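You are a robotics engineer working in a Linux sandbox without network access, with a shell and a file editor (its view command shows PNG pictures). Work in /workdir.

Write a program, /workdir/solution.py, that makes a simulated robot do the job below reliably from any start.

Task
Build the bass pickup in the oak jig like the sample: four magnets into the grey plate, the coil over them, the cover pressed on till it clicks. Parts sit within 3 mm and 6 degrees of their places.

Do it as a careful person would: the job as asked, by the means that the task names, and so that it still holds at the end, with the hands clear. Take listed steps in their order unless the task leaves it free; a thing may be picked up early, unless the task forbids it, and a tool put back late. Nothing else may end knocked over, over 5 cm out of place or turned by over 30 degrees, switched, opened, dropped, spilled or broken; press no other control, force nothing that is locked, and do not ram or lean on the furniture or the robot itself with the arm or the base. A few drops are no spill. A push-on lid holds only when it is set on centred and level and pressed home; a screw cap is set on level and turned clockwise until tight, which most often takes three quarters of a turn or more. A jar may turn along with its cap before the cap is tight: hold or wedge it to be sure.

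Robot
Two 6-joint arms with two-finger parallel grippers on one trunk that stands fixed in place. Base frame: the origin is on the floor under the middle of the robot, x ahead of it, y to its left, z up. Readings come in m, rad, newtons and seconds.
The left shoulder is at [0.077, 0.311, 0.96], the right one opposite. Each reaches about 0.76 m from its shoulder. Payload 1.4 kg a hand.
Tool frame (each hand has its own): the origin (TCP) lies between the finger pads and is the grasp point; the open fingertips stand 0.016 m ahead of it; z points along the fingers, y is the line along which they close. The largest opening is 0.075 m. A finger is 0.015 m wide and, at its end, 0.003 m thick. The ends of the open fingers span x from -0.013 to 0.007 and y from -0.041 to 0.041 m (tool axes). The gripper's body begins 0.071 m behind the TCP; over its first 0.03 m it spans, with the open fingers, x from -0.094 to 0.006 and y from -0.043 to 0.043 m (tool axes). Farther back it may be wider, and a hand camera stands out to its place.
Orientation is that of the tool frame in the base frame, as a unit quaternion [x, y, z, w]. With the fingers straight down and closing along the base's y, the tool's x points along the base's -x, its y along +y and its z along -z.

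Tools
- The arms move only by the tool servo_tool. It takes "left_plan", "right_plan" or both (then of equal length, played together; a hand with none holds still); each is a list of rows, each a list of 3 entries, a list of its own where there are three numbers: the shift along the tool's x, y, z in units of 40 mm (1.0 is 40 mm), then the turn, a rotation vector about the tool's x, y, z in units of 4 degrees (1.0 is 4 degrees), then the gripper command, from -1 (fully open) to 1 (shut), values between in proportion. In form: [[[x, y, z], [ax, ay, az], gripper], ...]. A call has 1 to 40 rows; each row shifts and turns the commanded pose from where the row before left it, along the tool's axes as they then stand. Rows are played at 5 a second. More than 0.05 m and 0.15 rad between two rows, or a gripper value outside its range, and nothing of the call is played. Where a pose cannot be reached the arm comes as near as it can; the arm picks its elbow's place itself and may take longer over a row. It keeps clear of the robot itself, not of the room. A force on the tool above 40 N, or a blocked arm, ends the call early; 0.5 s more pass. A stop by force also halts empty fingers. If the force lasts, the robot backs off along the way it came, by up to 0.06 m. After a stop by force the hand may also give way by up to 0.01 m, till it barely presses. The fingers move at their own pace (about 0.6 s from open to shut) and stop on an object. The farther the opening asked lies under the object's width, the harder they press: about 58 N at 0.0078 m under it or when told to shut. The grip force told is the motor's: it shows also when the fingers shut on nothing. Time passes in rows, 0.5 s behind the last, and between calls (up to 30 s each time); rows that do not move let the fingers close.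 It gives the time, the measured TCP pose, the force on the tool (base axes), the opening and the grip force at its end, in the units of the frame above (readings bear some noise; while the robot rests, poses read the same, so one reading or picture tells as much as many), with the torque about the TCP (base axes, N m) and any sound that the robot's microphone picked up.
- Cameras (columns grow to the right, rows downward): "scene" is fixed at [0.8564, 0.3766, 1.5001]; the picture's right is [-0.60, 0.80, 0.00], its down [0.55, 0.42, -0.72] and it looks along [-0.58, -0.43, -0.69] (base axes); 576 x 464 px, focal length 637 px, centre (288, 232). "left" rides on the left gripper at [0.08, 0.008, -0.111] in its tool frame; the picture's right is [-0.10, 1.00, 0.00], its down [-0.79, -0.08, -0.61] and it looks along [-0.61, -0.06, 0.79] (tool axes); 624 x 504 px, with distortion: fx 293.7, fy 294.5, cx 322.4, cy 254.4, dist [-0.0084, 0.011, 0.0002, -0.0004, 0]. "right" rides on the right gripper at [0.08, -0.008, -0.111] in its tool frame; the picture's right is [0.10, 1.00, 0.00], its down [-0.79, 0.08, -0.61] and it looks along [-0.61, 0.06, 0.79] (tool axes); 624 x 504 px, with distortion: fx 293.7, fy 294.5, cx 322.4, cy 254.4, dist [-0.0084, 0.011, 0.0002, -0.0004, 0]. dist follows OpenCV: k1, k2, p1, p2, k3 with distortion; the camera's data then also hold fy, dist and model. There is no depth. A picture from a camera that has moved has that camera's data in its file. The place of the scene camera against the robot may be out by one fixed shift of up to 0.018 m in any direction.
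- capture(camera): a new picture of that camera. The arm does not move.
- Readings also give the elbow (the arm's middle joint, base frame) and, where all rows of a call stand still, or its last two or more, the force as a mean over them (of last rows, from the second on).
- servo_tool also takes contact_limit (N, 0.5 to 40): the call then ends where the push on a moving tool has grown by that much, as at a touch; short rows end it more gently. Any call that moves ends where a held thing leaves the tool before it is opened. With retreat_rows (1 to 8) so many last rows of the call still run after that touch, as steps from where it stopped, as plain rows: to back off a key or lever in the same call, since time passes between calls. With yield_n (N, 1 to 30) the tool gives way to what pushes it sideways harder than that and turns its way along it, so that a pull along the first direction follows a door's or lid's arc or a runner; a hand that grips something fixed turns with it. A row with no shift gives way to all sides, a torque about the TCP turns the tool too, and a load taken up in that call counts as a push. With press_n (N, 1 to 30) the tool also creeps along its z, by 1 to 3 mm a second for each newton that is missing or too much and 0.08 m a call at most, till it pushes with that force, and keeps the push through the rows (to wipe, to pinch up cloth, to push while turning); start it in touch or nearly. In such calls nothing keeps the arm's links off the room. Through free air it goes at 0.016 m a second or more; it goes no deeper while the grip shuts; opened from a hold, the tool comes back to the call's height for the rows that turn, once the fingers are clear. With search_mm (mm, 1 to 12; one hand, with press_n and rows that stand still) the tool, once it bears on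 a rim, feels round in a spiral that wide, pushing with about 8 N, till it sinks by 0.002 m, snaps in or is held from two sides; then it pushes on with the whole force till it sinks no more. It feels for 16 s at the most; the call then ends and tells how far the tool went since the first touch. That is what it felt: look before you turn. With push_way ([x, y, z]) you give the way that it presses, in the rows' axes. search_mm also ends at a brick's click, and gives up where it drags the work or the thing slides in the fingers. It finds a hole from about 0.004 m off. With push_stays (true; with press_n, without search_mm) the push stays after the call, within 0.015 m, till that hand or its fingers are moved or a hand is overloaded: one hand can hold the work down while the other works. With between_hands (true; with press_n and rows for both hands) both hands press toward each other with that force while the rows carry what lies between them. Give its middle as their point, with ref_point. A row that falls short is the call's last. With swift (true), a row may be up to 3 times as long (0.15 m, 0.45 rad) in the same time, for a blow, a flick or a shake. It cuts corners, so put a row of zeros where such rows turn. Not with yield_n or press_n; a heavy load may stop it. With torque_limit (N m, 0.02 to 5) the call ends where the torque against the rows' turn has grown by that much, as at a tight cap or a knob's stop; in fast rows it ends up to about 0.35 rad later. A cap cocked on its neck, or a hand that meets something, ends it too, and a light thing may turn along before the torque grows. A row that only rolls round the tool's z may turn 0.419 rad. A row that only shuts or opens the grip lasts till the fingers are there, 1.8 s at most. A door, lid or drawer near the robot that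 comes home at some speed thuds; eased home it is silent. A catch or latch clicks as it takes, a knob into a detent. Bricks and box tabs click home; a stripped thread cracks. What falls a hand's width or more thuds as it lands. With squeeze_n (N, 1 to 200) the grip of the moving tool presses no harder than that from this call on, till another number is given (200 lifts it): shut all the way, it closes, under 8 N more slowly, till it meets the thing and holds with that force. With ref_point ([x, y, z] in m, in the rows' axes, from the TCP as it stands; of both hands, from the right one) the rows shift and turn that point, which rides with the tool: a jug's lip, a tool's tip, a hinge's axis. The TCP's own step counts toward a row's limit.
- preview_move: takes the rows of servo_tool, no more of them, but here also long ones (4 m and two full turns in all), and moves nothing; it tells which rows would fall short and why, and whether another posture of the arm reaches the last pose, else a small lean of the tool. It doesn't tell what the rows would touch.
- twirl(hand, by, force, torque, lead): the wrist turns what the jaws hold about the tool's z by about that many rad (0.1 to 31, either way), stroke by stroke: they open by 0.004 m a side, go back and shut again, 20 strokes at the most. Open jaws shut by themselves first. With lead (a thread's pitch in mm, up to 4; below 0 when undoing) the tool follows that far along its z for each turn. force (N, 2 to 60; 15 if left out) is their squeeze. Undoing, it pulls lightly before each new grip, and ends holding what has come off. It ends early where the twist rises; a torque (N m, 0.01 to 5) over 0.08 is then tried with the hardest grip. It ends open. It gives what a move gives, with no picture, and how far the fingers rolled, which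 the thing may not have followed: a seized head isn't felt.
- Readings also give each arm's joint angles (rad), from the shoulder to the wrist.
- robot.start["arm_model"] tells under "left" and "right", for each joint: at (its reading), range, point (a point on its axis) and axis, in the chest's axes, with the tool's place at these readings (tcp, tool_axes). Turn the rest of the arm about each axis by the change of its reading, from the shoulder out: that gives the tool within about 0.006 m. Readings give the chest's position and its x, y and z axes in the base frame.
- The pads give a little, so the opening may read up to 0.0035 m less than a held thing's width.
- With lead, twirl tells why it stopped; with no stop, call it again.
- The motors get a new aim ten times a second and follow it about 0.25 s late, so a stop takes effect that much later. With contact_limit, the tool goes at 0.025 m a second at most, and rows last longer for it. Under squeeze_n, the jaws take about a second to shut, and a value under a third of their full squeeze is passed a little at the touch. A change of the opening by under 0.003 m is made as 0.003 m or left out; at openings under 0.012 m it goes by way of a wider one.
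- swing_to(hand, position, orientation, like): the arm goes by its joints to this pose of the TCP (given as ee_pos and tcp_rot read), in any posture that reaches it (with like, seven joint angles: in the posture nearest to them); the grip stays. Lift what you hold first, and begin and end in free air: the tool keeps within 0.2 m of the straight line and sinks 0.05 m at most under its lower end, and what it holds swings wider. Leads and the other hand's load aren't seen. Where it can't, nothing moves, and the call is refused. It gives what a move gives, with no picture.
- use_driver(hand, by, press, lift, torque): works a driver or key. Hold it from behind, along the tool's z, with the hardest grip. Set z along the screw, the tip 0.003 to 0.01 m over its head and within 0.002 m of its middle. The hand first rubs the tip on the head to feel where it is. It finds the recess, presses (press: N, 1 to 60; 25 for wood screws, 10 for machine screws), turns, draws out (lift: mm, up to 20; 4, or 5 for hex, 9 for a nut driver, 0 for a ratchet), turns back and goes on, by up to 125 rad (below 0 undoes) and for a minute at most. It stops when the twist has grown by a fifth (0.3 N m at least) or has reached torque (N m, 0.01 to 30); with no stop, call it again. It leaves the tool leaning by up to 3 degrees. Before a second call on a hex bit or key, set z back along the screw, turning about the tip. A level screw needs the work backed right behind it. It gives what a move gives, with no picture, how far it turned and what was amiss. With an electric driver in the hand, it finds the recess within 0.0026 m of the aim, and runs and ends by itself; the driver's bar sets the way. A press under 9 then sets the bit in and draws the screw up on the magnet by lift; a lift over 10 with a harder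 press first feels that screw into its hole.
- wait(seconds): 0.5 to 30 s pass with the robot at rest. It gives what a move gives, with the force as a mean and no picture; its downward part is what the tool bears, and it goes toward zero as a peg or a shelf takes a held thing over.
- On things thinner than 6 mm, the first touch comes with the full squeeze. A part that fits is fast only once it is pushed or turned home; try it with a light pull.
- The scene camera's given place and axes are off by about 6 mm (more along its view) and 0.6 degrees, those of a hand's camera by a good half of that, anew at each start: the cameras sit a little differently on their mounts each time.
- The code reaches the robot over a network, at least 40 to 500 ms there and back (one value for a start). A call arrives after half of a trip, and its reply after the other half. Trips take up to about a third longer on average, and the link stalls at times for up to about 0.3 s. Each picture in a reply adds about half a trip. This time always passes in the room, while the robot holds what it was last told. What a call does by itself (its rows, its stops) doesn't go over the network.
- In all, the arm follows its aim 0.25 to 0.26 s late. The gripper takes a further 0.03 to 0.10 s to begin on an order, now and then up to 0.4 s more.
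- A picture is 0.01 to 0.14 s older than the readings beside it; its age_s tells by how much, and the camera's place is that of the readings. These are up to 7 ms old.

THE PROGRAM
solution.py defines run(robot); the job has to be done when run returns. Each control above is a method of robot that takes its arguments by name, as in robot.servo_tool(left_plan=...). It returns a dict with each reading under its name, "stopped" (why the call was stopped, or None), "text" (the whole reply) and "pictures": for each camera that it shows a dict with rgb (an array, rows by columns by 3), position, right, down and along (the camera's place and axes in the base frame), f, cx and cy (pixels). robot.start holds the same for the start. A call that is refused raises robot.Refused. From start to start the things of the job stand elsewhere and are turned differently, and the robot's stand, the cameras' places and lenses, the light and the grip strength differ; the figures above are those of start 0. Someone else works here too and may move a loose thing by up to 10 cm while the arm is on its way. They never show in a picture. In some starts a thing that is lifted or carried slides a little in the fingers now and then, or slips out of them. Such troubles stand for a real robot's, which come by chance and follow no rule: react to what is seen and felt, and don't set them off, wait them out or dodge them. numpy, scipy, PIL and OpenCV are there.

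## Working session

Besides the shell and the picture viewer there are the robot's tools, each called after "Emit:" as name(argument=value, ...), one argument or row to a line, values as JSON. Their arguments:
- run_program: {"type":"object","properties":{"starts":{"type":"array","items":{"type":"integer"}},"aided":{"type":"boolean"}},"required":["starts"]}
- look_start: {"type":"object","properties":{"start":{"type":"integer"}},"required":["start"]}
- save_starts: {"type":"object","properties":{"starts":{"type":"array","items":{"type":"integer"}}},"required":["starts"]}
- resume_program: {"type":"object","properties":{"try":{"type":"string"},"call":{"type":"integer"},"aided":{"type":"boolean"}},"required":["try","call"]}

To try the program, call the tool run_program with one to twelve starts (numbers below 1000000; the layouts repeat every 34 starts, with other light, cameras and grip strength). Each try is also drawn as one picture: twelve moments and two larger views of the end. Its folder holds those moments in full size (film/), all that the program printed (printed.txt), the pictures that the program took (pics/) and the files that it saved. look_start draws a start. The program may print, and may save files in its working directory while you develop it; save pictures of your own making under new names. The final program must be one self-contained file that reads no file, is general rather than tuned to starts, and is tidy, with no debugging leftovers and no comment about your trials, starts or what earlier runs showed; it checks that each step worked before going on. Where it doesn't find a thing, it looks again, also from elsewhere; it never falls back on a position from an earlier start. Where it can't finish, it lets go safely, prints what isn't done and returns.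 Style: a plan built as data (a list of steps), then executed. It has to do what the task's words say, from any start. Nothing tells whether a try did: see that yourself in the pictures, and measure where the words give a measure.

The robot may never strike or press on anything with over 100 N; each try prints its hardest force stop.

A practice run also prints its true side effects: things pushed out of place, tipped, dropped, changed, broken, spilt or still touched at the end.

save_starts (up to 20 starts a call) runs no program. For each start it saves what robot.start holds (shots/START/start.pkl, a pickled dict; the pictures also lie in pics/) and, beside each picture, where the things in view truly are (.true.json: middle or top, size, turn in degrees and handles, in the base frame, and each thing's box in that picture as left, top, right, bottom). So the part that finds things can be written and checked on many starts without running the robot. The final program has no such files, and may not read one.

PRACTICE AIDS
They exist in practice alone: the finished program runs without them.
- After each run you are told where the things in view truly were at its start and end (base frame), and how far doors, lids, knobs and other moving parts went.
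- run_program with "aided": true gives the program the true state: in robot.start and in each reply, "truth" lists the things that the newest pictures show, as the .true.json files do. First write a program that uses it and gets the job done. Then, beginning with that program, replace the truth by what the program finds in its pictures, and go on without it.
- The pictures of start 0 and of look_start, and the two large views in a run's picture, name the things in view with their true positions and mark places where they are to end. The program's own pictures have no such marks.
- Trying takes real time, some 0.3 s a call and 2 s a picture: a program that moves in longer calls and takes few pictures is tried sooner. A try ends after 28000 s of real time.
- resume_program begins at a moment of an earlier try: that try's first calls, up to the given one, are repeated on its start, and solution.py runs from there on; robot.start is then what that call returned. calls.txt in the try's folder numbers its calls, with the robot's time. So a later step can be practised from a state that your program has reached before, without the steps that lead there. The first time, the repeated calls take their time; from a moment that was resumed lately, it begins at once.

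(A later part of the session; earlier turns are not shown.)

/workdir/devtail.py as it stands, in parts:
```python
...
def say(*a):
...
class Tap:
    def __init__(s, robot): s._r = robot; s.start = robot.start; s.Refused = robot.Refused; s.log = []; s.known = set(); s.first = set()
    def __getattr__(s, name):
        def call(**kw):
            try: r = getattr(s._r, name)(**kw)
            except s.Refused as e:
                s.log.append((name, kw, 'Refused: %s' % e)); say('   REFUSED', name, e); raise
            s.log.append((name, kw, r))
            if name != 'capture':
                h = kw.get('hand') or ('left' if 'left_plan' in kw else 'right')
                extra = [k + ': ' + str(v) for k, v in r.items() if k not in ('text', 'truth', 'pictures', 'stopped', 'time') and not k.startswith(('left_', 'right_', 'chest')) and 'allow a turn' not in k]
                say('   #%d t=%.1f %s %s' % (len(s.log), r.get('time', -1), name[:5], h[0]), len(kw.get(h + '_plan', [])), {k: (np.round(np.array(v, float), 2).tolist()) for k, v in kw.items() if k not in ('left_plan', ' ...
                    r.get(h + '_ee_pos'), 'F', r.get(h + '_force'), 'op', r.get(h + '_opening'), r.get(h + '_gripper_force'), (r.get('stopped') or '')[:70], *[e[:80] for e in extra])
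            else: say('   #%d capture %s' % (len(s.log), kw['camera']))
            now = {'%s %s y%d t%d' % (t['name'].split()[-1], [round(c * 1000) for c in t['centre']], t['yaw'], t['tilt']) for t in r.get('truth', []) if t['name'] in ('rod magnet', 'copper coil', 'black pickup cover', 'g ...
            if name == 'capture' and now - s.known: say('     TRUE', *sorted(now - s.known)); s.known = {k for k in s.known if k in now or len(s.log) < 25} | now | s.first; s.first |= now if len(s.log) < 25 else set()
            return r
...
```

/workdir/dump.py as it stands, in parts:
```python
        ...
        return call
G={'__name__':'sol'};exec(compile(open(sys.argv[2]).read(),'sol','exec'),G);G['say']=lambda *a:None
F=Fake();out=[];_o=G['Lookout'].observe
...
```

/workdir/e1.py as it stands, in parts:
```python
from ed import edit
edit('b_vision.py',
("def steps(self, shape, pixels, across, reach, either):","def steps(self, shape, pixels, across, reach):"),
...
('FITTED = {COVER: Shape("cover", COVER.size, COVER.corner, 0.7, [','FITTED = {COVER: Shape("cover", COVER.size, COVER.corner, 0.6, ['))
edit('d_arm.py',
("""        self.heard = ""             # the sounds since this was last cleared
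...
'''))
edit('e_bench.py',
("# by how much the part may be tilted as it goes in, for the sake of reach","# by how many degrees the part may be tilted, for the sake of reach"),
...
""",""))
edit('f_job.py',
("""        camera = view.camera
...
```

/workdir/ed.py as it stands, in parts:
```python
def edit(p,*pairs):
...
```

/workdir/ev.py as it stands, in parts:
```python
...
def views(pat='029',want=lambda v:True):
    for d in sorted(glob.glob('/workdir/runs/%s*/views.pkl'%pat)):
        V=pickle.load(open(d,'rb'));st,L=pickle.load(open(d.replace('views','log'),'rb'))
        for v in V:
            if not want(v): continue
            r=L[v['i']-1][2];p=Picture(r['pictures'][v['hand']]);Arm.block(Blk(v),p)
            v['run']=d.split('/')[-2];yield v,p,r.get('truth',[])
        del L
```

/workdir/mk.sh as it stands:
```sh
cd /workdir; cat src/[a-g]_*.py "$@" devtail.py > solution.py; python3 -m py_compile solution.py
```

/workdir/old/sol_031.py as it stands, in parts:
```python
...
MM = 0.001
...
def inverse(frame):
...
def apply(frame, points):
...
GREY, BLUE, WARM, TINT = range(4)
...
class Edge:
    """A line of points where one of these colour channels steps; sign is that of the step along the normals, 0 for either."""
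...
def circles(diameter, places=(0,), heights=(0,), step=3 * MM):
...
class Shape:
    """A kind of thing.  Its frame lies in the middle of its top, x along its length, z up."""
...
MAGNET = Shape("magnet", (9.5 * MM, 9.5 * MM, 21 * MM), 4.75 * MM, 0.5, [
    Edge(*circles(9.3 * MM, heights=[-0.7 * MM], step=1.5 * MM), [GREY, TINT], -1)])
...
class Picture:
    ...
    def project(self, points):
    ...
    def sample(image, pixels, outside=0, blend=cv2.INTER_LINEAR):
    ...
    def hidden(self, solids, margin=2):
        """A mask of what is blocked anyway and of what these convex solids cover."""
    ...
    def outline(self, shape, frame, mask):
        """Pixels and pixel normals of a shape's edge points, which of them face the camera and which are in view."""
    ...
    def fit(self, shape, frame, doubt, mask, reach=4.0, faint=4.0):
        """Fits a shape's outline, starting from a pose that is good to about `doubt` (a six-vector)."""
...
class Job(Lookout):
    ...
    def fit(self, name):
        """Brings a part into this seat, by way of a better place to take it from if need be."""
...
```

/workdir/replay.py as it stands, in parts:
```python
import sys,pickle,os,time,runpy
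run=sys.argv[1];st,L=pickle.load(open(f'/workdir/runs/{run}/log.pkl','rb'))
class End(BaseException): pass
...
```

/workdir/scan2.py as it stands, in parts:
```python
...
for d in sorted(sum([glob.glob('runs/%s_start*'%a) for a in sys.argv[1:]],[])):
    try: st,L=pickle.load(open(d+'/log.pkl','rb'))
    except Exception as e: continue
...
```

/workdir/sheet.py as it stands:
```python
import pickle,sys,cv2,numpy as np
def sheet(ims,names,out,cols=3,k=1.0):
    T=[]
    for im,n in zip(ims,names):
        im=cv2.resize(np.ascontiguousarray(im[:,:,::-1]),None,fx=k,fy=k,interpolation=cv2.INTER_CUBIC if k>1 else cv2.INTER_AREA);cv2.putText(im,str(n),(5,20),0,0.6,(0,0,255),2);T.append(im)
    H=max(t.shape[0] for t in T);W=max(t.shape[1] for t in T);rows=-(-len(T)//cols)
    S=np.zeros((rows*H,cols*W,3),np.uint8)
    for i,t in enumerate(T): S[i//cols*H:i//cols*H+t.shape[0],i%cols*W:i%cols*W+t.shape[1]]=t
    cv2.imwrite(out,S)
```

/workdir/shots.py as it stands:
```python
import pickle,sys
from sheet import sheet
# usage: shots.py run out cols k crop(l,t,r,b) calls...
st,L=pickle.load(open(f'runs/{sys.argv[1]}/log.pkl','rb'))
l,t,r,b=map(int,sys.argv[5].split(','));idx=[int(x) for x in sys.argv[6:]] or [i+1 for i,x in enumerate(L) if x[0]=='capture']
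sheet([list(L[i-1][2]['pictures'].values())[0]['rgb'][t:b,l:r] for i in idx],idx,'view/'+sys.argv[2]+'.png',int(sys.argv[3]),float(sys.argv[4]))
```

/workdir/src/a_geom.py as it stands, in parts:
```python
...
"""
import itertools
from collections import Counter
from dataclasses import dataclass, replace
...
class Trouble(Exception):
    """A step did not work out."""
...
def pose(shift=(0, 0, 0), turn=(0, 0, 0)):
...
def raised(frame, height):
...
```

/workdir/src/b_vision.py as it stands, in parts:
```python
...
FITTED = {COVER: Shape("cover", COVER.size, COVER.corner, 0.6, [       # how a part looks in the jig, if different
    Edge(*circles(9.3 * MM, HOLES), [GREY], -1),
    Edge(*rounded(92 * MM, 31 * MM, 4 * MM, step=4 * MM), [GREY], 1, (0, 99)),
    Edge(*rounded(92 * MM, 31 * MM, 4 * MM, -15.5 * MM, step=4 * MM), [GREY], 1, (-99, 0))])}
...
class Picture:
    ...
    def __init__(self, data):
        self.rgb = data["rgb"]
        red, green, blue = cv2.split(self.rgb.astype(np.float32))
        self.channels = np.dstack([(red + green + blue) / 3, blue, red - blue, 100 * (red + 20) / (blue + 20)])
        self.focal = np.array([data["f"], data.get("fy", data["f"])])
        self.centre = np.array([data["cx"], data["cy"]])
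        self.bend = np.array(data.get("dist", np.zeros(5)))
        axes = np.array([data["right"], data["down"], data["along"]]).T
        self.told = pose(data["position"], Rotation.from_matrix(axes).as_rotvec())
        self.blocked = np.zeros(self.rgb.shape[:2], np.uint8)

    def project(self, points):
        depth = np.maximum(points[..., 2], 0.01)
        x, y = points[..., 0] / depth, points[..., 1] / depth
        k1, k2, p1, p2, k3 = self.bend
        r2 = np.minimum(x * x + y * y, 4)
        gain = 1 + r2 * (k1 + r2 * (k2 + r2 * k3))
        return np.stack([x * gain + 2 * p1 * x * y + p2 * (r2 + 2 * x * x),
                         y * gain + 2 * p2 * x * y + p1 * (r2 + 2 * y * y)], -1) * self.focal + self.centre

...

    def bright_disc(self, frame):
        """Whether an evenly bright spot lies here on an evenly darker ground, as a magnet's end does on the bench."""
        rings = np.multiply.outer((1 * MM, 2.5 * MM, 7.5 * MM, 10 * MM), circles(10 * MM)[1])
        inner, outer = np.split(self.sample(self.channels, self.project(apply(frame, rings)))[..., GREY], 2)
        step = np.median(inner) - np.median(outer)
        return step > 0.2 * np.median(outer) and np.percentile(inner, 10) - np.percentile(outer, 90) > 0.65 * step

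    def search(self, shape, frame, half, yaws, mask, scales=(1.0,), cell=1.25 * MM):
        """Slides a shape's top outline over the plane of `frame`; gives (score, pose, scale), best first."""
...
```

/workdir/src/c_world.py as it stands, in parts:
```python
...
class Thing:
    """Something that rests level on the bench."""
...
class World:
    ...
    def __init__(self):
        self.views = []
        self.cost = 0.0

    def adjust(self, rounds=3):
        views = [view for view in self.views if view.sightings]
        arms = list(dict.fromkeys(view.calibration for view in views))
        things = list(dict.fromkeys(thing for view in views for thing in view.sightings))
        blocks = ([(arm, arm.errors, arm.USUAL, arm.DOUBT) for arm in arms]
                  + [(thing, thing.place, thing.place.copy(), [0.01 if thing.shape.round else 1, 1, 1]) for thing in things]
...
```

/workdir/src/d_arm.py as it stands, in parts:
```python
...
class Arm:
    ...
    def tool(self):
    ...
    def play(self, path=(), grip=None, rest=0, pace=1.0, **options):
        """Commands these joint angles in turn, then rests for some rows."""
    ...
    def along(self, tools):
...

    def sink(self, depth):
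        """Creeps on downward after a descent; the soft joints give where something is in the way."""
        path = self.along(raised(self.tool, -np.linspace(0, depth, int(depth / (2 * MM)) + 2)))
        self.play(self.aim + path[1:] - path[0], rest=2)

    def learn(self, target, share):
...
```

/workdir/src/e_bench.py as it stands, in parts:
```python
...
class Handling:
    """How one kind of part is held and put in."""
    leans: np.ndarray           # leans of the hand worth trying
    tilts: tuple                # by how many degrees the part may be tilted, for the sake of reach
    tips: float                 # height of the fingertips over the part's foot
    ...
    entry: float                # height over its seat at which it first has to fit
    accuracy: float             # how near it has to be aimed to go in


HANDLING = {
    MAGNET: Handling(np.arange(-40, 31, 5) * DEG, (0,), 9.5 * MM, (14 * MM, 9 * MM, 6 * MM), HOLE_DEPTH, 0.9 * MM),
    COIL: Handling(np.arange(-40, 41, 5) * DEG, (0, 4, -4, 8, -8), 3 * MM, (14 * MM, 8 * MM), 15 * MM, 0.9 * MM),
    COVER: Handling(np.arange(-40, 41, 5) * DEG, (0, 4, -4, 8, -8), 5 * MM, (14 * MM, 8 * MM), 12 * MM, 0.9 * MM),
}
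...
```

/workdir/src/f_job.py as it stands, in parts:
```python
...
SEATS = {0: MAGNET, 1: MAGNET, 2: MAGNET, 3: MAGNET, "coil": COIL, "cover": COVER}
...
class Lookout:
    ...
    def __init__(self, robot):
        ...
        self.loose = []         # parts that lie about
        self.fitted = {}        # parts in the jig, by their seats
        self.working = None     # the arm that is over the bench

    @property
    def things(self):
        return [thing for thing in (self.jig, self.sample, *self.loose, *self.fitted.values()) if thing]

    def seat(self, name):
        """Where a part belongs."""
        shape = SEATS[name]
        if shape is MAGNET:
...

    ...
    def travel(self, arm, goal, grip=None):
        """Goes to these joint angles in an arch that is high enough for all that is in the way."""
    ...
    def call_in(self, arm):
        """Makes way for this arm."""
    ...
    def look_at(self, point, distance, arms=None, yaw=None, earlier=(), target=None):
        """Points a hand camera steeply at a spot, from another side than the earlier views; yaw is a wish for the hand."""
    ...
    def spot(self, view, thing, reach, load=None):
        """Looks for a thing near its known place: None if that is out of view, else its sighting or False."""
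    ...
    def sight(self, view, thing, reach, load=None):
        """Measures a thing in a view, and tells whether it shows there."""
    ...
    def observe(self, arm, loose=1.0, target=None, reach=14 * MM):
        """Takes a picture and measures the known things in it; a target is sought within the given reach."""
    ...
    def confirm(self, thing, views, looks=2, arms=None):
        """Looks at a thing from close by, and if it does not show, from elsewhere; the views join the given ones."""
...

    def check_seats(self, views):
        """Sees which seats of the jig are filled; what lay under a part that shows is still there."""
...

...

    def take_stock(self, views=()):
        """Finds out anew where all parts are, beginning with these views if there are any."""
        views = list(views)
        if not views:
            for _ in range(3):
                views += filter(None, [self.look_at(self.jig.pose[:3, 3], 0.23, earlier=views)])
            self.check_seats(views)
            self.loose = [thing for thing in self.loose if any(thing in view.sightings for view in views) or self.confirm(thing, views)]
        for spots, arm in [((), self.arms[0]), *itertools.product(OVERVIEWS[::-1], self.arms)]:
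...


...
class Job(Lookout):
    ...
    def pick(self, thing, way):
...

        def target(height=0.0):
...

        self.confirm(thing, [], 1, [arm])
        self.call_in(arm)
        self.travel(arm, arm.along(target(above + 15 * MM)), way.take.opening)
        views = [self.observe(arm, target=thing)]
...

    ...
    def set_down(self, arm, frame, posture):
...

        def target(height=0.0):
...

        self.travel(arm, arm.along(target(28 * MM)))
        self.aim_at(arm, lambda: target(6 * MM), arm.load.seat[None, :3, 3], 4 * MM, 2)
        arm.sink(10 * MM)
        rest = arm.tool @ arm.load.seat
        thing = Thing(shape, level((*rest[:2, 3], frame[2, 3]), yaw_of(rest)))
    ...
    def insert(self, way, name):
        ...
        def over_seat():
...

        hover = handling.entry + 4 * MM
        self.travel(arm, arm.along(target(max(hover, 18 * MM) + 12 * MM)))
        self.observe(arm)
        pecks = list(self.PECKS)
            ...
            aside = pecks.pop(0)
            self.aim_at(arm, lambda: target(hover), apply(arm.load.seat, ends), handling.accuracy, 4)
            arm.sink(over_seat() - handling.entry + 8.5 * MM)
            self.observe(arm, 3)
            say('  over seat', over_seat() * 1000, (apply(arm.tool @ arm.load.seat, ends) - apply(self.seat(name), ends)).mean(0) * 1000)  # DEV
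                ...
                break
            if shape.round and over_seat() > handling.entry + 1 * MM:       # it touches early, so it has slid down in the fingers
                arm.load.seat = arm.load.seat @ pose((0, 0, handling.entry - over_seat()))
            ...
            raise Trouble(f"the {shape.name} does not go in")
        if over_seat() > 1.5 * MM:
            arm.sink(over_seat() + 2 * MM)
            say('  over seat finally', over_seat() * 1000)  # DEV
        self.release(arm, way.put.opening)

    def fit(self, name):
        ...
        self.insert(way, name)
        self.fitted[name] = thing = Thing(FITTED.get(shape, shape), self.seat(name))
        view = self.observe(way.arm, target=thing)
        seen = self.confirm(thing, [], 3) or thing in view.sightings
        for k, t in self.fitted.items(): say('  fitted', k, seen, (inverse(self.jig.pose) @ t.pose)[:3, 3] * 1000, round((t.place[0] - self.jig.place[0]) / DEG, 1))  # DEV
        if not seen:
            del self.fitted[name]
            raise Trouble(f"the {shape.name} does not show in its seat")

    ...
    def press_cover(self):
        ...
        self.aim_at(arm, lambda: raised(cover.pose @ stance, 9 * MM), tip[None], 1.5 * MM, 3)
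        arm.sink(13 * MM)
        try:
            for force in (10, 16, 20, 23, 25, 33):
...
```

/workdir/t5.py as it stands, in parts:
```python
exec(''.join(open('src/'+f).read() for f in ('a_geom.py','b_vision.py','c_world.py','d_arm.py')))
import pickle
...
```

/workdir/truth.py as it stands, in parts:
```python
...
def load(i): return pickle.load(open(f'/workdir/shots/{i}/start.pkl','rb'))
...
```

```bash
cd /workdir && python3 - <<'EOF'
import pickle,numpy as np
np.set_printoptions(precision=3,suppress=True,linewidth=200)
st,L=pickle.load(open('/workdir/runs/030_start157/log.pkl','rb'))
print(np.array(st['arm_model']['right']['range']).T)
for i in (264,265,267,268,270,271):
    n,kw,r=L[i-1];p=np.array([x[0] for x in kw['right_plan']]).sum(0)*40;a=np.array([x[1] for x in kw['right_plan']]).sum(0)*4
    print(i,r['right_joint angles'],p,a,[k for k in r if not k.startswith(('left','right','chest'))])
print(L[269][2]['text'][:300])
EOF
```

```text
[[-2.583 -1.536  0.     0.035 -1.536  0.035 -2.059]
 [ 3.019  2.059  0.     3.054  1.536  3.107  2.059]]
264 [0.426, 1.138, 0.0, 0.686, 0.86, 1.105, 1.972] [ 18.718  16.162 -39.822] [-1.372  1.435 -1.058] ['stopped', 'text', 'time', 'truth', 'pictures']
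265 [0.433, 1.159, 0.0, 0.731, 0.792, 1.11, 1.976] [-18.091 -15.338  38.432] [ 1.331 -1.262  0.932] ['stopped', 'text', 'time', 'truth', 'pictures']
267 [0.426, 1.145, 0.0, 0.658, 0.876, 1.101, 1.967] [ 17.978  15.445 -38.677] [-1.342  1.262 -0.927] ['stopped', 'text', 'time', 'truth', 'pictures']
268 [0.431, 1.173, 0.0, 0.712, 0.808, 1.103, 1.974] [-18.924 -15.522  38.84 ] [ 1.41  -1.235  0.991] ['stopped', 'text', 'time', 'truth', 'pictures']
270 [0.424, 1.159, 0.0, 0.653, 0.874, 1.101, 1.967] [ 18.601  15.187 -38.877] [-1.385  1.224 -0.969] ['stopped', 'text', 'time', 'truth', 'pictures']
271 [0.431, 1.176, 0.0, 0.744, 0.777, 1.107, 1.976] [-19.015 -15.345  38.426] [ 1.208 -1.285  0.932] ['stopped', 'text', 'time', 'truth', 'pictures']
time: 573.2
left_ee_pos: [0.2195, 0.4703, 1.0017]
left_tcp_rot: [-0.001, 1.0, 0.005, 0.003]
left_force: [2.8, 1.3, 0.7]
left_ft_torque: [0.07, -0.06, 0.05]
left_opening: 0.0198
left_gripper_force: 0.1
left_joint angles: [-0.695, -0.033, 0.0, 1.772, 1.391, 1.574, -0.695]
left_elbow: [0.0689, 0.3071, 
```

```bash
cd /workdir && cat > t19.py <<'EOF'
import glob,re,numpy as np,sys
for d in sorted(sum([glob.glob('runs/%s_start*'%a) for a in sys.argv[1:]],[])):
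    T=open(d+'/say.txt').read();pl=re.search(r'plate \[(\S+), (\S+), ',T)
    for seg in T.split('\nFIT ')[1:]:
        w=seg.split();n=w[0];seg=seg.split('\nSTEP')[0]
        if len(re.findall(r'over seat [-0-9]',seg))<2: continue
        out=[];aim=None;tr=None
        for l in seg.split('\n'):
            m=re.match(r'  aim \[ *(\S+) +(\S+) +(\S+) *\]',l)
            if m: aim=np.array(m.groups(),float);at=tr
            m=[x for x in re.findall(n+r' \[(\S+), (\S+), (\d+)\]',l) if int(x[2])>828]
            if m: tr=m[0]
            m=re.match(r'  over seat (\S+) \[ *(\S+) +(\S+) +(\S+) *\]',l)
            if m: o=np.array(m.groups(),float);out.append('(%.1f %.1f %.1f T%s,%s>%.1f %.1f z%.1f)'%(*aim,at[0],at[1],o[1],o[2],o[0]))
        print(d[10:],pl.groups(),n,w[1],w[2],'lean',w[8],'yaw',w[11],*out)
EOF
python3 t19.py 030 031
```

```text
tart139 ('535', '-50') magnet 1 right lean 30 yaw -91 (-0.1 -0.6 -1.1 T535,-61>2.2 1.0 z5.5) (-0.4 0.2 -0.1 T535,-61>0.5 1.8 z0.8)
tart206 ('535', '0') magnet 3 left lean -30 yaw -31 (0.7 0.2 1.9 T536,28>3.1 -1.2 z3.4) (0.7 0.3 1.2 T536,28>0.3 0.3 z-1.5)
tart208 ('435', '-50') cover cover right lean 0 yaw 90 (-0.0 0.6 0.3 T435,-49>0.5 0.9 z12.3) (-0.3 0.6 -0.7 T435,-49>0.3 0.8 z11.8) (-0.2 0.3 0.9 T435,-48>-0.0 2.0 z11.5) (0.2 0.1 -0.6 T435,-51>0.2 -1.2 z4.7)
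tart215 ('485', '-100') magnet 3 right lean 10 yaw 130 (0.1 -0.1 0.3 T486,-73>0.9 0.4 z4.3) (0.2 0.4 0.8 T486,-72>-0.3 0.7 z-0.7)
tart215 ('485', '-100') magnet 2 right lean 10 yaw -80 (0.4 -0.5 -1.1 T486,-90>0.5 0.2 z3.2) (-0.1 0.5 0.0 T485,-89>0.5 0.9 z3.3) (-0.6 0.2 0.7 T485,-91>-0.0 -1.0 z-1.7)
tart215 ('485', '-100') magnet 1 right lean 15 yaw -80 (-0.3 -0.1 0.0 T485,-108>0.3 2.6 z4.2) (0.3 0.4 0.6 T486,-108>1.0 0.8 z4.0) (0.6 -0.0 0.6 T486,-109>-0.1 -1.4 z-0.9)
tart216 ('535', '-50') magnet 0 right lean -30 yaw 89 (0.0 -0.1 0.9 T536,-78>0.8 0.1 z5.8) (0.3 0.5 1.0 T536,-76>1.1 0.9 z5.9) (0.2 0.5 0.6 T536,-75>1.1 3.6 z5.8) (-0.3 0.1 0.4 T535,-78>-0.0 -1.2 z1.2)
tart217 ('485', '-100') magnet 2 right lean 10 yaw -81 (0.1 0.5 -0.1 T485,-89>-0.1 0.9 z5.3) (-0.7 0.1 -0.3 T484,-89>-0.9 0.6 z5.7) (-0.1 0.1 1.0 T485,-90>0.3 -1.1 z0.3)
tart217 ('485', '-100') magnet 1 right lean 15 yaw -81 (0.4 0.5 -1.3 T485,-107>0.5 0.7 z5.3) (0.1 -0.1 -0.2 T485,-108>-0.0 0.5 z5.3) (-0.3 -0.1 0.2 T485,-109>-0.1 -1.1 z0.8)
tart217 ('485', '-100') magnet 0 right lean 15 yaw -91 (0.8 0.1 -0.5 T486,-126>0.9 0.4 z5.6) (-0.1 0.4 -0.3 T486,-126>0.9 1.2 z5.6) (0.9 -0.2 -0.2 T487,-128>-0.0 -1.7 z0.5)
tart219 ('535', '50') magnet 2 left lean -30 yaw -81 (0.2 -0.0 0.4 T535,61>-0.4 -0.7 z4.5) (-0.7 -0.3 0.8 T534,61>-0.3 -1.0 z-0.2)
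tart219 ('535', '50') magnet 3 left lean 25 yaw 79 (-0.1 -0.1 -0.7 T535,77>0.7 -1.9 z5.1) (-0.7 0.2 -0.8 T535,77>0.6 -3.0 z4.8) (0.8 -0.1 0.7 T537,78>-0.2 0.5 z-0.2)
tart219 ('535', '50') cover cover left lean -40 yaw -90 (0.1 0.4 -0.2 T536,51>1.3 -0.1 z9.7) (-0.4 -0.8 -0.9 T535,49>-0.0 -0.6 z5.8)
tart220 ('485', '-100') magnet 3 right lean 10 yaw 129 (0.5 0.0 0.0 T486,-72>0.8 0.3 z3.2) (-0.2 -0.5 0.5 T486,-73>-0.3 0.5 z-1.8)
```

```bash
cd /workdir && awk '/^FIT coil/{f=1} f&&/over seat finally/{g=1} g{print} /^FIT cover/{if(g)exit}' runs/031_start215/say.txt | grep "capture\|seen" | cut -c1-110;  awk '/^FIT cover/{f=1} f&&/over seat finally/{g=1} g{print} /^STEP/{if(g)exit}' runs/031_start215/say.txt | grep "capture\|seen" | cut -c1-110; python3 shots.py 031_start215 a 4 1.6 230,60,420,300 241 243 284 286
```

```text
   #242 capture right
       jig seen 0.59 found 0.79 ok dc -16.4 [-30.3   3.4   1.9  -0.8  -0.2   0.6] [ 89.9 476.5 -98.4]
       magnet seen 1.00 found 0.62 ok dc 6.9 [ 0.  -0.   0.   0.6 -0.4  0.2] [ 90.2 476.8 -69.9]
       magnet seen 1.00 found 0.83 ok dc 2.5 [ 0.   0.1  0.  -0.3  0.  -0.4] [ 90.2 476.1 -88.8]
       magnet seen 1.00 found 0.88 ok dc 0.5 [-0.   0.   0.  -0.1  0.1 -0.1] [  90.   476.  -108.1]
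       magnet seen 1.00 found 0.83 ok dc 18.3 [-0.   0.  -0.  -0.5 -0.8 -0.2] [  89.9  476.5 -126.9]
       coil seen 0.75 found 0.98 ok dc 7.2 [ 1.   2.6 -2.3 -0.1  0.2 -2.1] [ 90.  476.5 -97.7]
   #244 capture right
       jig seen 0.68 found 0.78 ok dc -2.9 [-17.7  -7.6   1.7   0.4  -0.5   0.2] [ 89.9 476.4 -98.5]
       sample seen 0.91 found 0.98 ok dc 4.6 [ 2.6  1.3  3.6 -0.2 -0.2  0.3] [  89.9  482.8 -248.8]
       cover seen 1.00 found 0.99 ok dc 0.5 [ 1.4  2.3  2.3 -0.  -0.   0.2] [  95.1  343.2 -223.5]
       magnet seen 1.00 found 0.58 ok dc 15.9 [ 0.   0.   0.  -0.7 -0.5 -0.1] [ 90.2 476.8 -70. ]
       magnet seen 1.00 found 0.92 ok dc 5.8 [ 0.   0.  -0.   0.2  0.4  0.2] [ 90.2 476.1 -88.9]
       magnet seen 1.00 found 0.92 ok dc 4.5 [-0.   0.  -0.   0.2  0.3  0.2] [  90.   476.  -108.2]
       magnet seen 1.00 found 1.00 ok dc 5.8 [ 0.  -0.  -0.  -0.3 -0.2  0.4] [  89.9  476.4 -126.9]
       coil seen 0.75 found 1.00 ok dc 7.2 [ 0.9  0.4  1.4  0.2  0.2 -1.9] [ 90.  476.7 -97.9]
   #281 capture right
       jig seen 0.33 found 0.99 ok dc -60.5 [-0.9 -2.6 -0.7 -0.5 -0.8  0.8] [ 89.8 476.2 -99.1]
       magnet seen 1.00 found 0.58 ok dc 4.0 [ 0.  -0.  -0.  -0.8  0.  -0.3] [ 90.2 476.5 -70.3]
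       magnet seen 1.00 found 0.92 ok dc 3.7 [ 0.1  0.  -0.  -0.4  0.1  0.6] [ 90.2 476.  -89.3]
       magnet seen 1.00 found 0.92 ok dc 4.7 [ 0.1 -0.  -0.  -0.7 -0.1  0.6] [  90.   475.9 -108.6]
       magnet seen 1.00 found 1.00 ok dc 8.6 [-0.  -0.1 -0.  -0.7 -0.3  0.9] [  89.9  476.1 -127.1]
       cover seen 1.00 found 0.65 ok dc 0.4 [-0.  -1.6  2.6  0.3  0.1 -0.5] [ 89.4 476.2 -99.1]
   #283 capture right
       jig seen 0.35 found 1.00 ok dc -31.5 [ 0.2 -1.4 -0.2  0.8 -0.3  0.1] [ 89.9 476.3 -99. ]
       sample seen 0.92 found 1.00 ok dc 4.9 [ 3.7  0.1  1.8 -0.2  0.2  0.1] [  89.8  482.6 -249.4]
       magnet seen 1.00 found 0.75 ok dc 3.1 [ 0.   0.   0.   0.2  0.3 -0.2] [ 90.2 476.5 -70.3]
       magnet seen 1.00 found 1.00 ok dc 5.4 [-0.  -0.  -0.   0.1  0.3  0.5] [ 90.2 476.1 -89.3]
       magnet seen 1.00 found 1.00 ok dc 4.3 [-0.   0.  -0.  -0.2  0.   0.5] [  90.   476.  -108.6]
       magnet seen 1.00 found 1.00 ok dc 6.2 [-0.   0.  -0.  -0.1 -0.2  0.6] [  89.9  476.1 -127.1]
       cover seen 1.00 found 0.67 ok dc 6.5 [-1.5  2.1 -6.2 -0.2 -0.2  1.2] [ 89.6 476.1 -98.9]Traceback (most recent call last):
  File "/workdir/shots.py", line 6, in <module>
    sheet([list(L[i-1][2]['pictures'].values())[0]['rgb'][t:b,l:r] for i in idx],idx,'view/'+sys.argv[2]+'.png',int(sys.argv[3]),float(sys.argv[4]))
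           ~~~~~~~~~~~~~~~~~~~~~~~~~~~~~~~~~~~~^^^
IndexError: list index out of range
```

```bash
cd /workdir && python3 shots.py 031_start215 a 4 1.7 230,60,410,300 242 244 281 283
```

```text
(no output)
```

View /workdir/view/a.png

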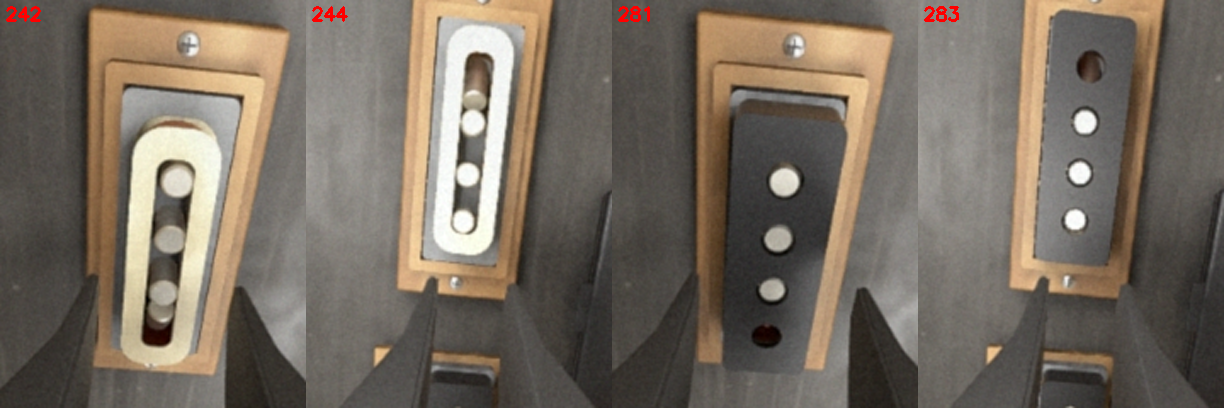

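```bash
cd /workdir && export OMP_NUM_THREADS=1 OPENBLAS_NUM_THREADS=1; echo 215 217 219 216 206 208 211 212 | tr ' ' '\n' | timeout 570 xargs -P2 -I{} python3 dump.py 031_start{} old/sol_031.py | tr '\n' ' '; cat > t20.py <<'EOF'
exec(open('/workdir/ev.py').read())
G=Shape("magnet",MAGNET.size,MAGNET.corner,0.5,[Edge(*circles(9.3*MM,heights=[-0.7*MM],step=1.5*MM),[GREY],-1)])
rows=[]
for v,p,T in views('0[23][91]',lambda v:v['anchored'] and not v['load'] and 'coil' in v['fitted'] and v['caller'] in('look_at','fit')):
    if any(k not in v['fitted'] for k in range(4)): continue
    cam=v['camera'];fr=[inverse(cam)@v['fitted'][k] for k in range(4)];d=np.linalg.norm(fr[1][:3,3]);steep=(cam[2,3]-.837)/d
    if d>0.28: continue
    mask=p.hidden([])
    if min(p.outline(G,f,mask)[3].mean() for f in fr)<0.9: continue
    S=[p.fit(G,f,np.array([0.003]*3+[1*MM]*3),mask,3) for f in fr]
    rings=np.multiply.outer((1*MM,2*MM,3*MM),circles(10*MM)[1])
    b=np.array([np.median(p.sample(p.channels,p.project(apply(f,rings)))[...,GREY]) for f in fr])
    rows.append((v['run'][-3:],v['i'],'cover' in v['fitted'],v['caller'],round(steep,2),min(s.found for s in S),b.min()/np.sort(b)[2],b.round()))
for r in rows:
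    if r[0]=='215' or r[5]<0.5 or r[6]<0.7: print(*r[:5],'%.2f %.2f'%r[5:7],r[7])
a=np.array([r[5:7] for r in rows if r[0]!='215']);print(len(a),np.percentile(a,[0,5,10,25,50],axis=0).T)
EOF
python3 t20.py
```

```text
141 323 False fit 0.89 0.50 0.54 [100.  95. 178. 204.]
146 317 False fit 0.99 0.83 0.66 [151. 229. 228. 228.]
156 246 False look_at 0.74 0.46 0.99 [204. 205. 205. 211.]
157 246 False look_at 0.51 0.46 0.96 [159. 138. 141. 135.]
159 348 True fit 0.96 0.88 0.47 [108. 173. 231. 231.]
35 [[0.46 0.49 0.5  0.65 0.88]
 [0.47 0.62 0.75 0.85 0.96]]Traceback (most recent call last):
  File "/workdir/dump.py", line 25, in <module>
    try: G['_run'](G['Tap'](F))
         ~~~~~~~~~^^^^^^^^^^^^^
  File "sol", line 1421, in run
  File "sol", line 1406, in attempt
  File "sol", line 1394, in <lambda>
  File "sol", line 1297, in fit
  File "sol", line 1253, in insert
  File "/workdir/dump.py", line 22, in observe
    load=arm.load and (arm.load.shape.name,arm.load.seat.copy(),arm.load.seen.copy())))
                                                                ^^^^^^^^^^^^^
AttributeError: 'Load' object has no attribute 'seen'
Traceback (most recent call last):
  File "/workdir/dump.py", line 25, in <module>
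    try: G['_run'](G['Tap'](F))
         ~~~~~~~~~^^^^^^^^^^^^^
  File "sol", line 1421, in run
  File "sol", line 1406, in attempt
  File "sol", line 1394, in <lambda>
  File "sol", line 1297, in fit
  File "sol", line 1253, in insert
  File "/workdir/dump.py", line 22, in observe
    load=arm.load and (arm.load.shape.name,arm.load.seat.copy(),arm.load.seen.copy())))
                                                                ^^^^^^^^^^^^^
AttributeError: 'Load' object has no attribute 'seen'
Traceback (most recent call last):
  File "/workdir/dump.py", line 25, in <module>
    try: G['_run'](G['Tap'](F))
         ~~~~~~~~~^^^^^^^^^^^^^
  File "sol", line 1421, in run
  File "sol", line 1406, in attempt
  File "sol", line 1394, in <lambda>
  File "sol", line 1297, in fit
  File "sol", line 1253, in insert
  File "/workdir/dump.py", line 22, in observe
    load=arm.load and (arm.load.shape.name,arm.load.seat.copy(),arm.load.seen.copy())))
                                                                ^^^^^^^^^^^^^
AttributeError: 'Load' object has no attribute 'seen'
Traceback (most recent call last):
  File "/workdir/dump.py", line 25, in <module>
    try: G['_run'](G['Tap'](F))
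         ~~~~~~~~~^^^^^^^^^^^^^
  File "sol", line 1421, in run
  File "sol", line 1406, in attempt
  File "sol", line 1394, in <lambda>
  File "sol", line 1297, in fit
  File "sol", line 1253, in insert
  File "/workdir/dump.py", line 22, in observe
    load=arm.load and (arm.load.shape.name,arm.load.seat.copy(),arm.load.seen.copy())))
                                                                ^^^^^^^^^^^^^
AttributeError: 'Load' object has no attribute 'seen'
Traceback (most recent call last):
  File "/workdir/dump.py", line 25, in <module>
    try: G['_run'](G['Tap'](F))
         ~~~~~~~~~^^^^^^^^^^^^^
  File "sol", line 1421, in run
  File "sol", line 1406, in attempt
  File "sol", line 1394, in <lambda>
  File "sol", line 1297, in fit
  File "sol", line 1253, in insert
  File "/workdir/dump.py", line 22, in observe
    load=arm.load and (arm.load.shape.name,arm.load.seat.copy(),arm.load.seen.copy())))
                                                                ^^^^^^^^^^^^^
AttributeError: 'Load' object has no attribute 'seen'
Traceback (most recent call last):
  File "/workdir/dump.py", line 25, in <module>
    try: G['_run'](G['Tap'](F))
         ~~~~~~~~~^^^^^^^^^^^^^
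  File "sol", line 1421, in run
  File "sol", line 1406, in attempt
  File "sol", line 1394, in <lambda>
  File "sol", line 1297, in fit
  File "sol", line 1253, in insert
  File "/workdir/dump.py", line 22, in observe
    load=arm.load and (arm.load.shape.name,arm.load.seat.copy(),arm.load.seen.copy())))
                                                                ^^^^^^^^^^^^^
AttributeError: 'Load' object has no attribute 'seen'
Traceback (most recent call last):
  File "/workdir/dump.py", line 25, in <module>
    try: G['_run'](G['Tap'](F))
         ~~~~~~~~~^^^^^^^^^^^^^
  File "sol", line 1421, in run
  File "sol", line 1406, in attempt
  File "sol", line 1394, in <lambda>
  File "sol", line 1297, in fit
  File "sol", line 1253, in insert
  File "/workdir/dump.py", line 22, in observe
    load=arm.load and (arm.load.shape.name,arm.load.seat.copy(),arm.load.seen.copy())))
                                                                ^^^^^^^^^^^^^
AttributeError: 'Load' object has no attribute 'seen'
Traceback (most recent call last):
  File "/workdir/dump.py", line 25, in <module>
    try: G['_run'](G['Tap'](F))
         ~~~~~~~~~^^^^^^^^^^^^^
  File "sol", line 1421, in run
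  File "sol", line 1406, in attempt
  File "sol", line 1394, in <lambda>
  File "sol", line 1297, in fit
  File "sol", line 1253, in insert
  File "/workdir/dump.py", line 22, in observe
    load=arm.load and (arm.load.shape.name,arm.load.seat.copy(),arm.load.seen.copy())))
                                                                ^^^^^^^^^^^^^
AttributeError: 'Load' object has no attribute 'seen'
```

```bash
cd /workdir && sed -i 's/,arm.load.seen.copy())/,None)/' dump.py; export OMP_NUM_THREADS=1 OPENBLAS_NUM_THREADS=1; echo 215 217 219 216 206 208 211 212 | tr ' ' '\n' | timeout 570 xargs -P2 -I{} python3 dump.py 031_start{} old/sol_031.py 2>&1 | tail -12 | tr '\n' ' '; echo; python3 t20.py
```

```text
031_start215 97 the coil is no longer where it was 031_start217 103 031_start219 93 031_start216 94 031_start208 85 031_start206 94 031_start212 78 031_start211 93 
141 323 False fit 0.89 0.50 0.54 [100.  95. 178. 204.]
146 317 False fit 0.99 0.83 0.66 [151. 229. 228. 228.]
156 246 False look_at 0.74 0.46 0.99 [204. 205. 205. 211.]
157 246 False look_at 0.51 0.46 0.96 [159. 138. 141. 135.]
159 348 True fit 0.96 0.88 0.47 [108. 173. 231. 231.]
206 244 False fit 0.99 0.92 0.67 [170. 254. 255. 254.]
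211 202 False fit 0.52 0.42 0.82 [171. 209. 210. 210.]
215 242 False fit 0.89 0.00 0.09 [218. 169. 172.  16.]
215 244 False look_at 1.0 0.46 0.33 [250. 248. 245.  81.]
215 281 True fit 0.89 0.00 0.06 [215. 170. 165.  10.]
215 283 True look_at 1.0 0.50 0.23 [250. 248. 245.  56.]
216 226 False fit 0.95 0.58 0.40 [101. 116. 255. 255.]
217 262 False fit 0.82 0.71 0.68 [163. 180. 241. 251.]
217 289 True fit 0.83 0.96 0.69 [177. 198. 255. 255.]
66 [[0.42 0.5  0.52 0.71 0.88]
 [0.4  0.66 0.71 0.83 0.95]]
```

```bash
cd /workdir && cat > e2.py <<'EOF'
from ed import edit
edit('a_geom.py',("import itertools\n","import functools\nimport itertools\n"))
edit('b_vision.py',
("""        red, green, blue = cv2.split(self.rgb.astype(np.float32))
        self.channels = np.dstack([(red + green + blue) / 3, blue, red - blue, 100 * (red + 20) / (blue + 20)])
""",""),
("""    def project(self, points):""","""    @property
    @functools.lru_cache(maxsize=3)
    def channels(self):
        red, green, blue = cv2.split(self.rgb.astype(np.float32))
        return np.dstack([(red + green + blue) / 3, blue, red - blue, 100 * (red + 20) / (blue + 20)])

    def project(self, points):"""),
('''    def bright_disc(self, frame):
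        """Whether an evenly bright spot lies here on an evenly darker ground, as a magnet's end does on the bench."""
        rings = np.multiply.outer((1 * MM, 2.5 * MM, 7.5 * MM, 10 * MM), circles(10 * MM)[1])
        inner, outer = np.split(self.sample(self.channels, self.project(apply(frame, rings)))[..., GREY], 2)
''','''    def shades(self, frame, *radii):
        """The brightness on rings round the origin of a frame."""
        return self.sample(self.channels, self.project(apply(frame, np.multiply.outer(radii, circles(10 * MM)[1]))))[..., GREY]

    def bright_disc(self, frame):
        """Whether an evenly bright spot lies here on an evenly darker ground, as a magnet's end does on the bench."""
        inner, outer = self.shades(frame, 1 * MM, 2.5 * MM), self.shades(frame, 7.5 * MM, 10 * MM)
'''))
edit('d_arm.py',
('''    def sink(self, depth):
        """Creeps on downward after a descent; the soft joints give where something is in the way."""
        path = self.along(raised(self.tool, -np.linspace(0, depth, int(depth / (2 * MM)) + 2)))
        self.play(self.aim + path[1:] - path[0], rest=2)
''','''    def sink(self, depth, lag=3 * MM):
        """Creeps on downward after a descent, till something holds the tool back by that lag."""
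        start, aim = self.calibration.tool(self.joints), self.aim
        depths = np.linspace(0, depth, int(1.5 * depth / lag) + 2)
        path = self.along(raised(start, -depths))
        for joints, depth in zip(path[1:], depths[1:]):
            self.play([aim + joints - path[0]], rest=1)
            say('    sink %.1f lag %.1f' % (depth * 1000, (self.calibration.tool(self.joints)[2, 3] - start[2, 3] + depth) * 1000))  # DEV
            if self.calibration.tool(self.joints)[2, 3] - (start[2, 3] - depth) > lag:
                return
'''))
edit('e_bench.py',
("    accuracy: float             # how near it has to be aimed to go in\n","    hover: float                # and at which it is aimed\n    urge: float                 # how far the soft arm is urged on when the part meets something\n"),
("HOLE_DEPTH, 0.9 * MM)","HOLE_DEPTH, 10 * MM, 3.5 * MM)"),
("15 * MM, 0.9 * MM)","15.5 * MM, 24 * MM, 2 * MM)"),
("12 * MM, 0.9 * MM)","12 * MM, 18 * MM, 2.5 * MM)"))
s=open('src/f_job.py').read()
a=s.index('    def check_seats');b=s.index('    def take_stock')
s=s[:a]+'''    def shows_seated(self, view, thing):
        """Whether a part shows in its seat; a magnet's end has to be about as bright as those of its neighbours."""
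        if not self.sight(view, thing, 0):
            return False
        ends = [np.median(view.picture.shades(inverse(view.camera) @ other.pose, 1 * MM, 2.5 * MM))
                for other in (thing, *self.put.values()) if other.shape is MAGNET and other in view.sightings]
        return thing.shape is not MAGNET or ends[0] > 0.55 * max(ends)

    def inspect(self, wanted=frozenset(SEATS)):
        """Looks at the jig from one side after another, till the wanted seats show filled; gives the views."""
        def filled(name):
            thing = self.put.get(name) or Thing(FITTED.get(SEATS[name], SEATS[name]), self.seat(name))
            if sum(self.shows_seated(view, thing) for view in views) >= (1 if name in self.put else 2):
                self.fitted[name] = self.put[name] = thing
            return name in self.fitted

        views = []
        for _ in range(3):
            views += filter(None, [self.look_at(self.jig.pose[:3, 3], 0.21, earlier=views)])
            self.fitted = {}
            if all([filled(hole) for hole in range(4)]) and not filled("coil") and "coil" in self.put and filled("cover"):
                self.fitted["coil"] = self.put["coil"]
            if wanted <= set(self.fitted):
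                break
        return views

'''+s[b:]
open('src/f_job.py','w').write(s)
edit('f_job.py',
("""        self.fitted = {}        # parts in the jig, by their seats
""","""        self.put = {}           # parts that were put into the jig, by their seats
        self.fitted = {}        # those of them that showed there at the last look
"""),
("""        views = list(views)
        if not views:
            for _ in range(3):
                views += filter(None, [self.look_at(self.jig.pose[:3, 3], 0.23, earlier=views)])
            self.check_seats(views)
""","""        views = list(views)
        if not views:
            views = self.inspect()
"""),
("""        self.confirm(thing, [], 1, [arm])
        self.call_in(arm)
""","""        views = []
        self.confirm(thing, views, 1, [arm])
        for other in self.loose:
            near = min(np.linalg.norm(other.place[1:] - spot.place[1:]) for spot in (thing, self.jig)) < 0.17
            if near and not any(other in view.sightings for view in views) and not self.confirm(other, views):
                raise Trouble(f"a {other.shape.name} is no longer where it was")
        self.call_in(arm)
"""),
("""        hover = handling.entry + 4 * MM
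        self.travel(arm, arm.along(target(max(hover, 18 * MM) + 12 * MM)))
""","""        self.travel(arm, arm.along(target(max(handling.hover, 18 * MM) + 12 * MM)))
"""),
("""lambda: target(hover), apply(arm.load.seat, ends), handling.accuracy, 4)
            arm.sink(over_seat() - handling.entry + 8.5 * MM)
""","""lambda: target(handling.hover), apply(arm.load.seat, ends), 0.9 * MM, 5)
            arm.sink(over_seat() + 2 * MM, handling.urge)
"""),
("over_seat() > handling.entry + 1 * MM: ","over_seat() > handling.entry + 1.5 * MM: "),
("""        if over_seat() > 1.5 * MM:
            arm.sink(over_seat() + 2 * MM)
            say('  over seat finally', over_seat() * 1000)  # DEV
""",""),
("""        self.fitted[name] = thing = Thing(FITTED.get(shape, shape), self.seat(name))
        view = self.observe(way.arm, target=thing)
        seen = self.confirm(thing, [], 3) or thing in view.sightings
""","""        self.fitted[name] = self.put[name] = Thing(FITTED.get(shape, shape), self.seat(name))
        wanted = set(self.fitted)
        self.inspect(wanted)
        seen = wanted <= set(self.fitted)  # DEV
"""),
("""        if not seen:
            del self.fitted[name]
            raise Trouble(f"the {shape.name} does not show in its seat")""","""        if not wanted <= set(self.fitted):
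            raise Trouble(f"after the {shape.name} went in, not all parts show in their seats")"""),
("        arm.sink(10 * MM)\n","        arm.sink(14 * MM)\n"),
("lambda: target(6 * MM), arm.load.seat","lambda: target(9 * MM), arm.load.seat"),
("        arm.sink(13 * MM)\n","        arm.sink(15 * MM)\n"),
)
EOF
python3 e2.py && sh mk.sh && sed -i 's/s.log.append((name, kw, r))/s.log.append(pickle.dump((name, kw, r), s.f)); s.f.flush()/; s/s.log.append((name, kw, .Refused: %s. % e))/s.log.append(pickle.dump((name, kw, "Refused: %s" % e), s.f))/; s/s.log = \[\];/s.log = []; s.f = open("log.stream", "wb"); pickle.dump(robot.start, s.f);/; /finally: pickle.dump/d' devtail.py && cat >> devlib.py <<'EOF'
EOF
cat > logs.py <<'EOF'
import pickle,os
def load(run):
    d='/workdir/runs/'+run
    if os.path.exists(d+'/log.pkl'): return pickle.load(open(d+'/log.pkl','rb'))
    L=[]
    with open(d+'/log.stream','rb') as f:
        try:
            while True: L.append(pickle.load(f))
        except (EOFError,pickle.UnpicklingError): pass
    return L[0],L[1:]
EOF
sed -i "s|st,L=pickle.load(open(f'/workdir/runs/{run}/log.pkl','rb'))|sys.path.insert(0,'/workdir');from logs import load;st,L=load(run)|" replay.py dump.py; sed -i "s|st,L=pickle.load(open(f'runs/{sys.argv\[1\]}/log.pkl','rb'))|from logs import load;st,L=load(sys.argv[1])|" shots.py; sed -i "s|try: st,L=pickle.load(open(d+'/log.pkl','rb'))|try: from logs import load;st,L=load(d[5:])|" scan2.py; sed -i "s|st,L=pickle.load(open(d.replace('views','log'),'rb'))|from logs import load;st,L=load(d.split('/')[-2])|" ev.py; sed -i "s|^G={'__name__':'sol'};exec(compile(open(sys.argv\[2\])|os.makedirs('/tmp/dmp%d'%os.getpid(),exist_ok=True);SOL=os.path.abspath(sys.argv[2]);os.chdir('/tmp/dmp%d'%os.getpid())\nG={'__name__':'sol'};exec(compile(open(SOL)|"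 dump.py; sh mk.sh; tail -22 devtail.py | head -3 | cut -c1-200; sed -n '/def pick/,/def release/p' src/f_job.py
```

```text
            if name != 'capture':
                h = kw.get('hand') or ('left' if 'left_plan' in kw else 'right')
                extra = [k + ': ' + str(v) for k, v in r.items() if k not in ('text', 'truth', 'pictures', 'stopped', 'time') and not k.startswith(('left_', 'right_', 'chest')) and 'allow a turn' not 
    def pick(self, thing, way):
        arm, shape = way.arm, thing.shape
        tips = np.array([[0, 0, 11 * MM]])
        above = shape.size[2] - HANDLING[shape].tips + 5 * MM

        def target(height=0.0):
            return raised(thing.pose @ way.take.turn @ way.grasp, height)

        views = []
        self.confirm(thing, views, 1, [arm])
        for other in self.loose:
            near = min(np.linalg.norm(other.place[1:] - spot.place[1:]) for spot in (thing, self.jig)) < 0.17
            if near and not any(other in view.sightings for view in views) and not self.confirm(other, views):
                raise Trouble(f"a {other.shape.name} is no longer where it was")
        self.call_in(arm)
        self.travel(arm, arm.along(target(above + 15 * MM)), way.take.opening)
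        views = [self.observe(arm, target=thing)]
        views.append(self.aim_at(arm, lambda: target(above), tips, 0.3 * (way.take.opening - shape.size[1]), 4, thing))
        if not any(thing in view.sightings for view in views):
            raise Trouble(f"the {shape.name} is no longer where it was")
        self.aim_at(arm, target, tips, 2.2 * MM, 3, thing)
        arm.relax()
        arm.play(grip=0, rest=5)
        self.loose.remove(thing)
        slip = as_six(way.grasp @ inverse(arm.tool) @ thing.pose @ way.take.turn)
        say('  seat', slip * 1000)  # DEV
        seat = inverse(way.grasp) @ motion(slip * [0, 1, 0, 1, 0, 1])     # the pads centre and square the part
        arm.load = Load(shape, seat, thing.pose, way.take)
        arm.rise(35 * MM)

    def release(self, arm, opening):
```

```bash
cd /workdir && sh mk.sh && python3 -m pyflakes solution.py 2>&1 | head; grep -n "accuracy\|check_seats" src/*.py | cut -c1-140; tail -6 devtail.py; python3 replay.py 031_start215 40 2>&1 | tail -3; cp solution.py old/sol_032.py
```

```text
python3.13: No module named pyflakes
src/f_job.py:350:    def aim_at(self, arm, target, points, accuracy, tries, watch=None):
src/f_job.py:351:        """Repeats a descent onto target() till these points of the tool arrive within the accuracy; gives the last view.""
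src/f_job.py:357:            close = np.linalg.norm(miss[:, :2], axis=1).max() < accuracy and abs(miss[:, 2].mean()) < 2 * MM
World.accept = accept
_run = run
def run(robot):
    tap = Tap(robot)
    try: _run(tap)
    except Exception: say(traceback.format_exc()); print(traceback.format_exc()[-90:])
log ends
cpu 20.6
```

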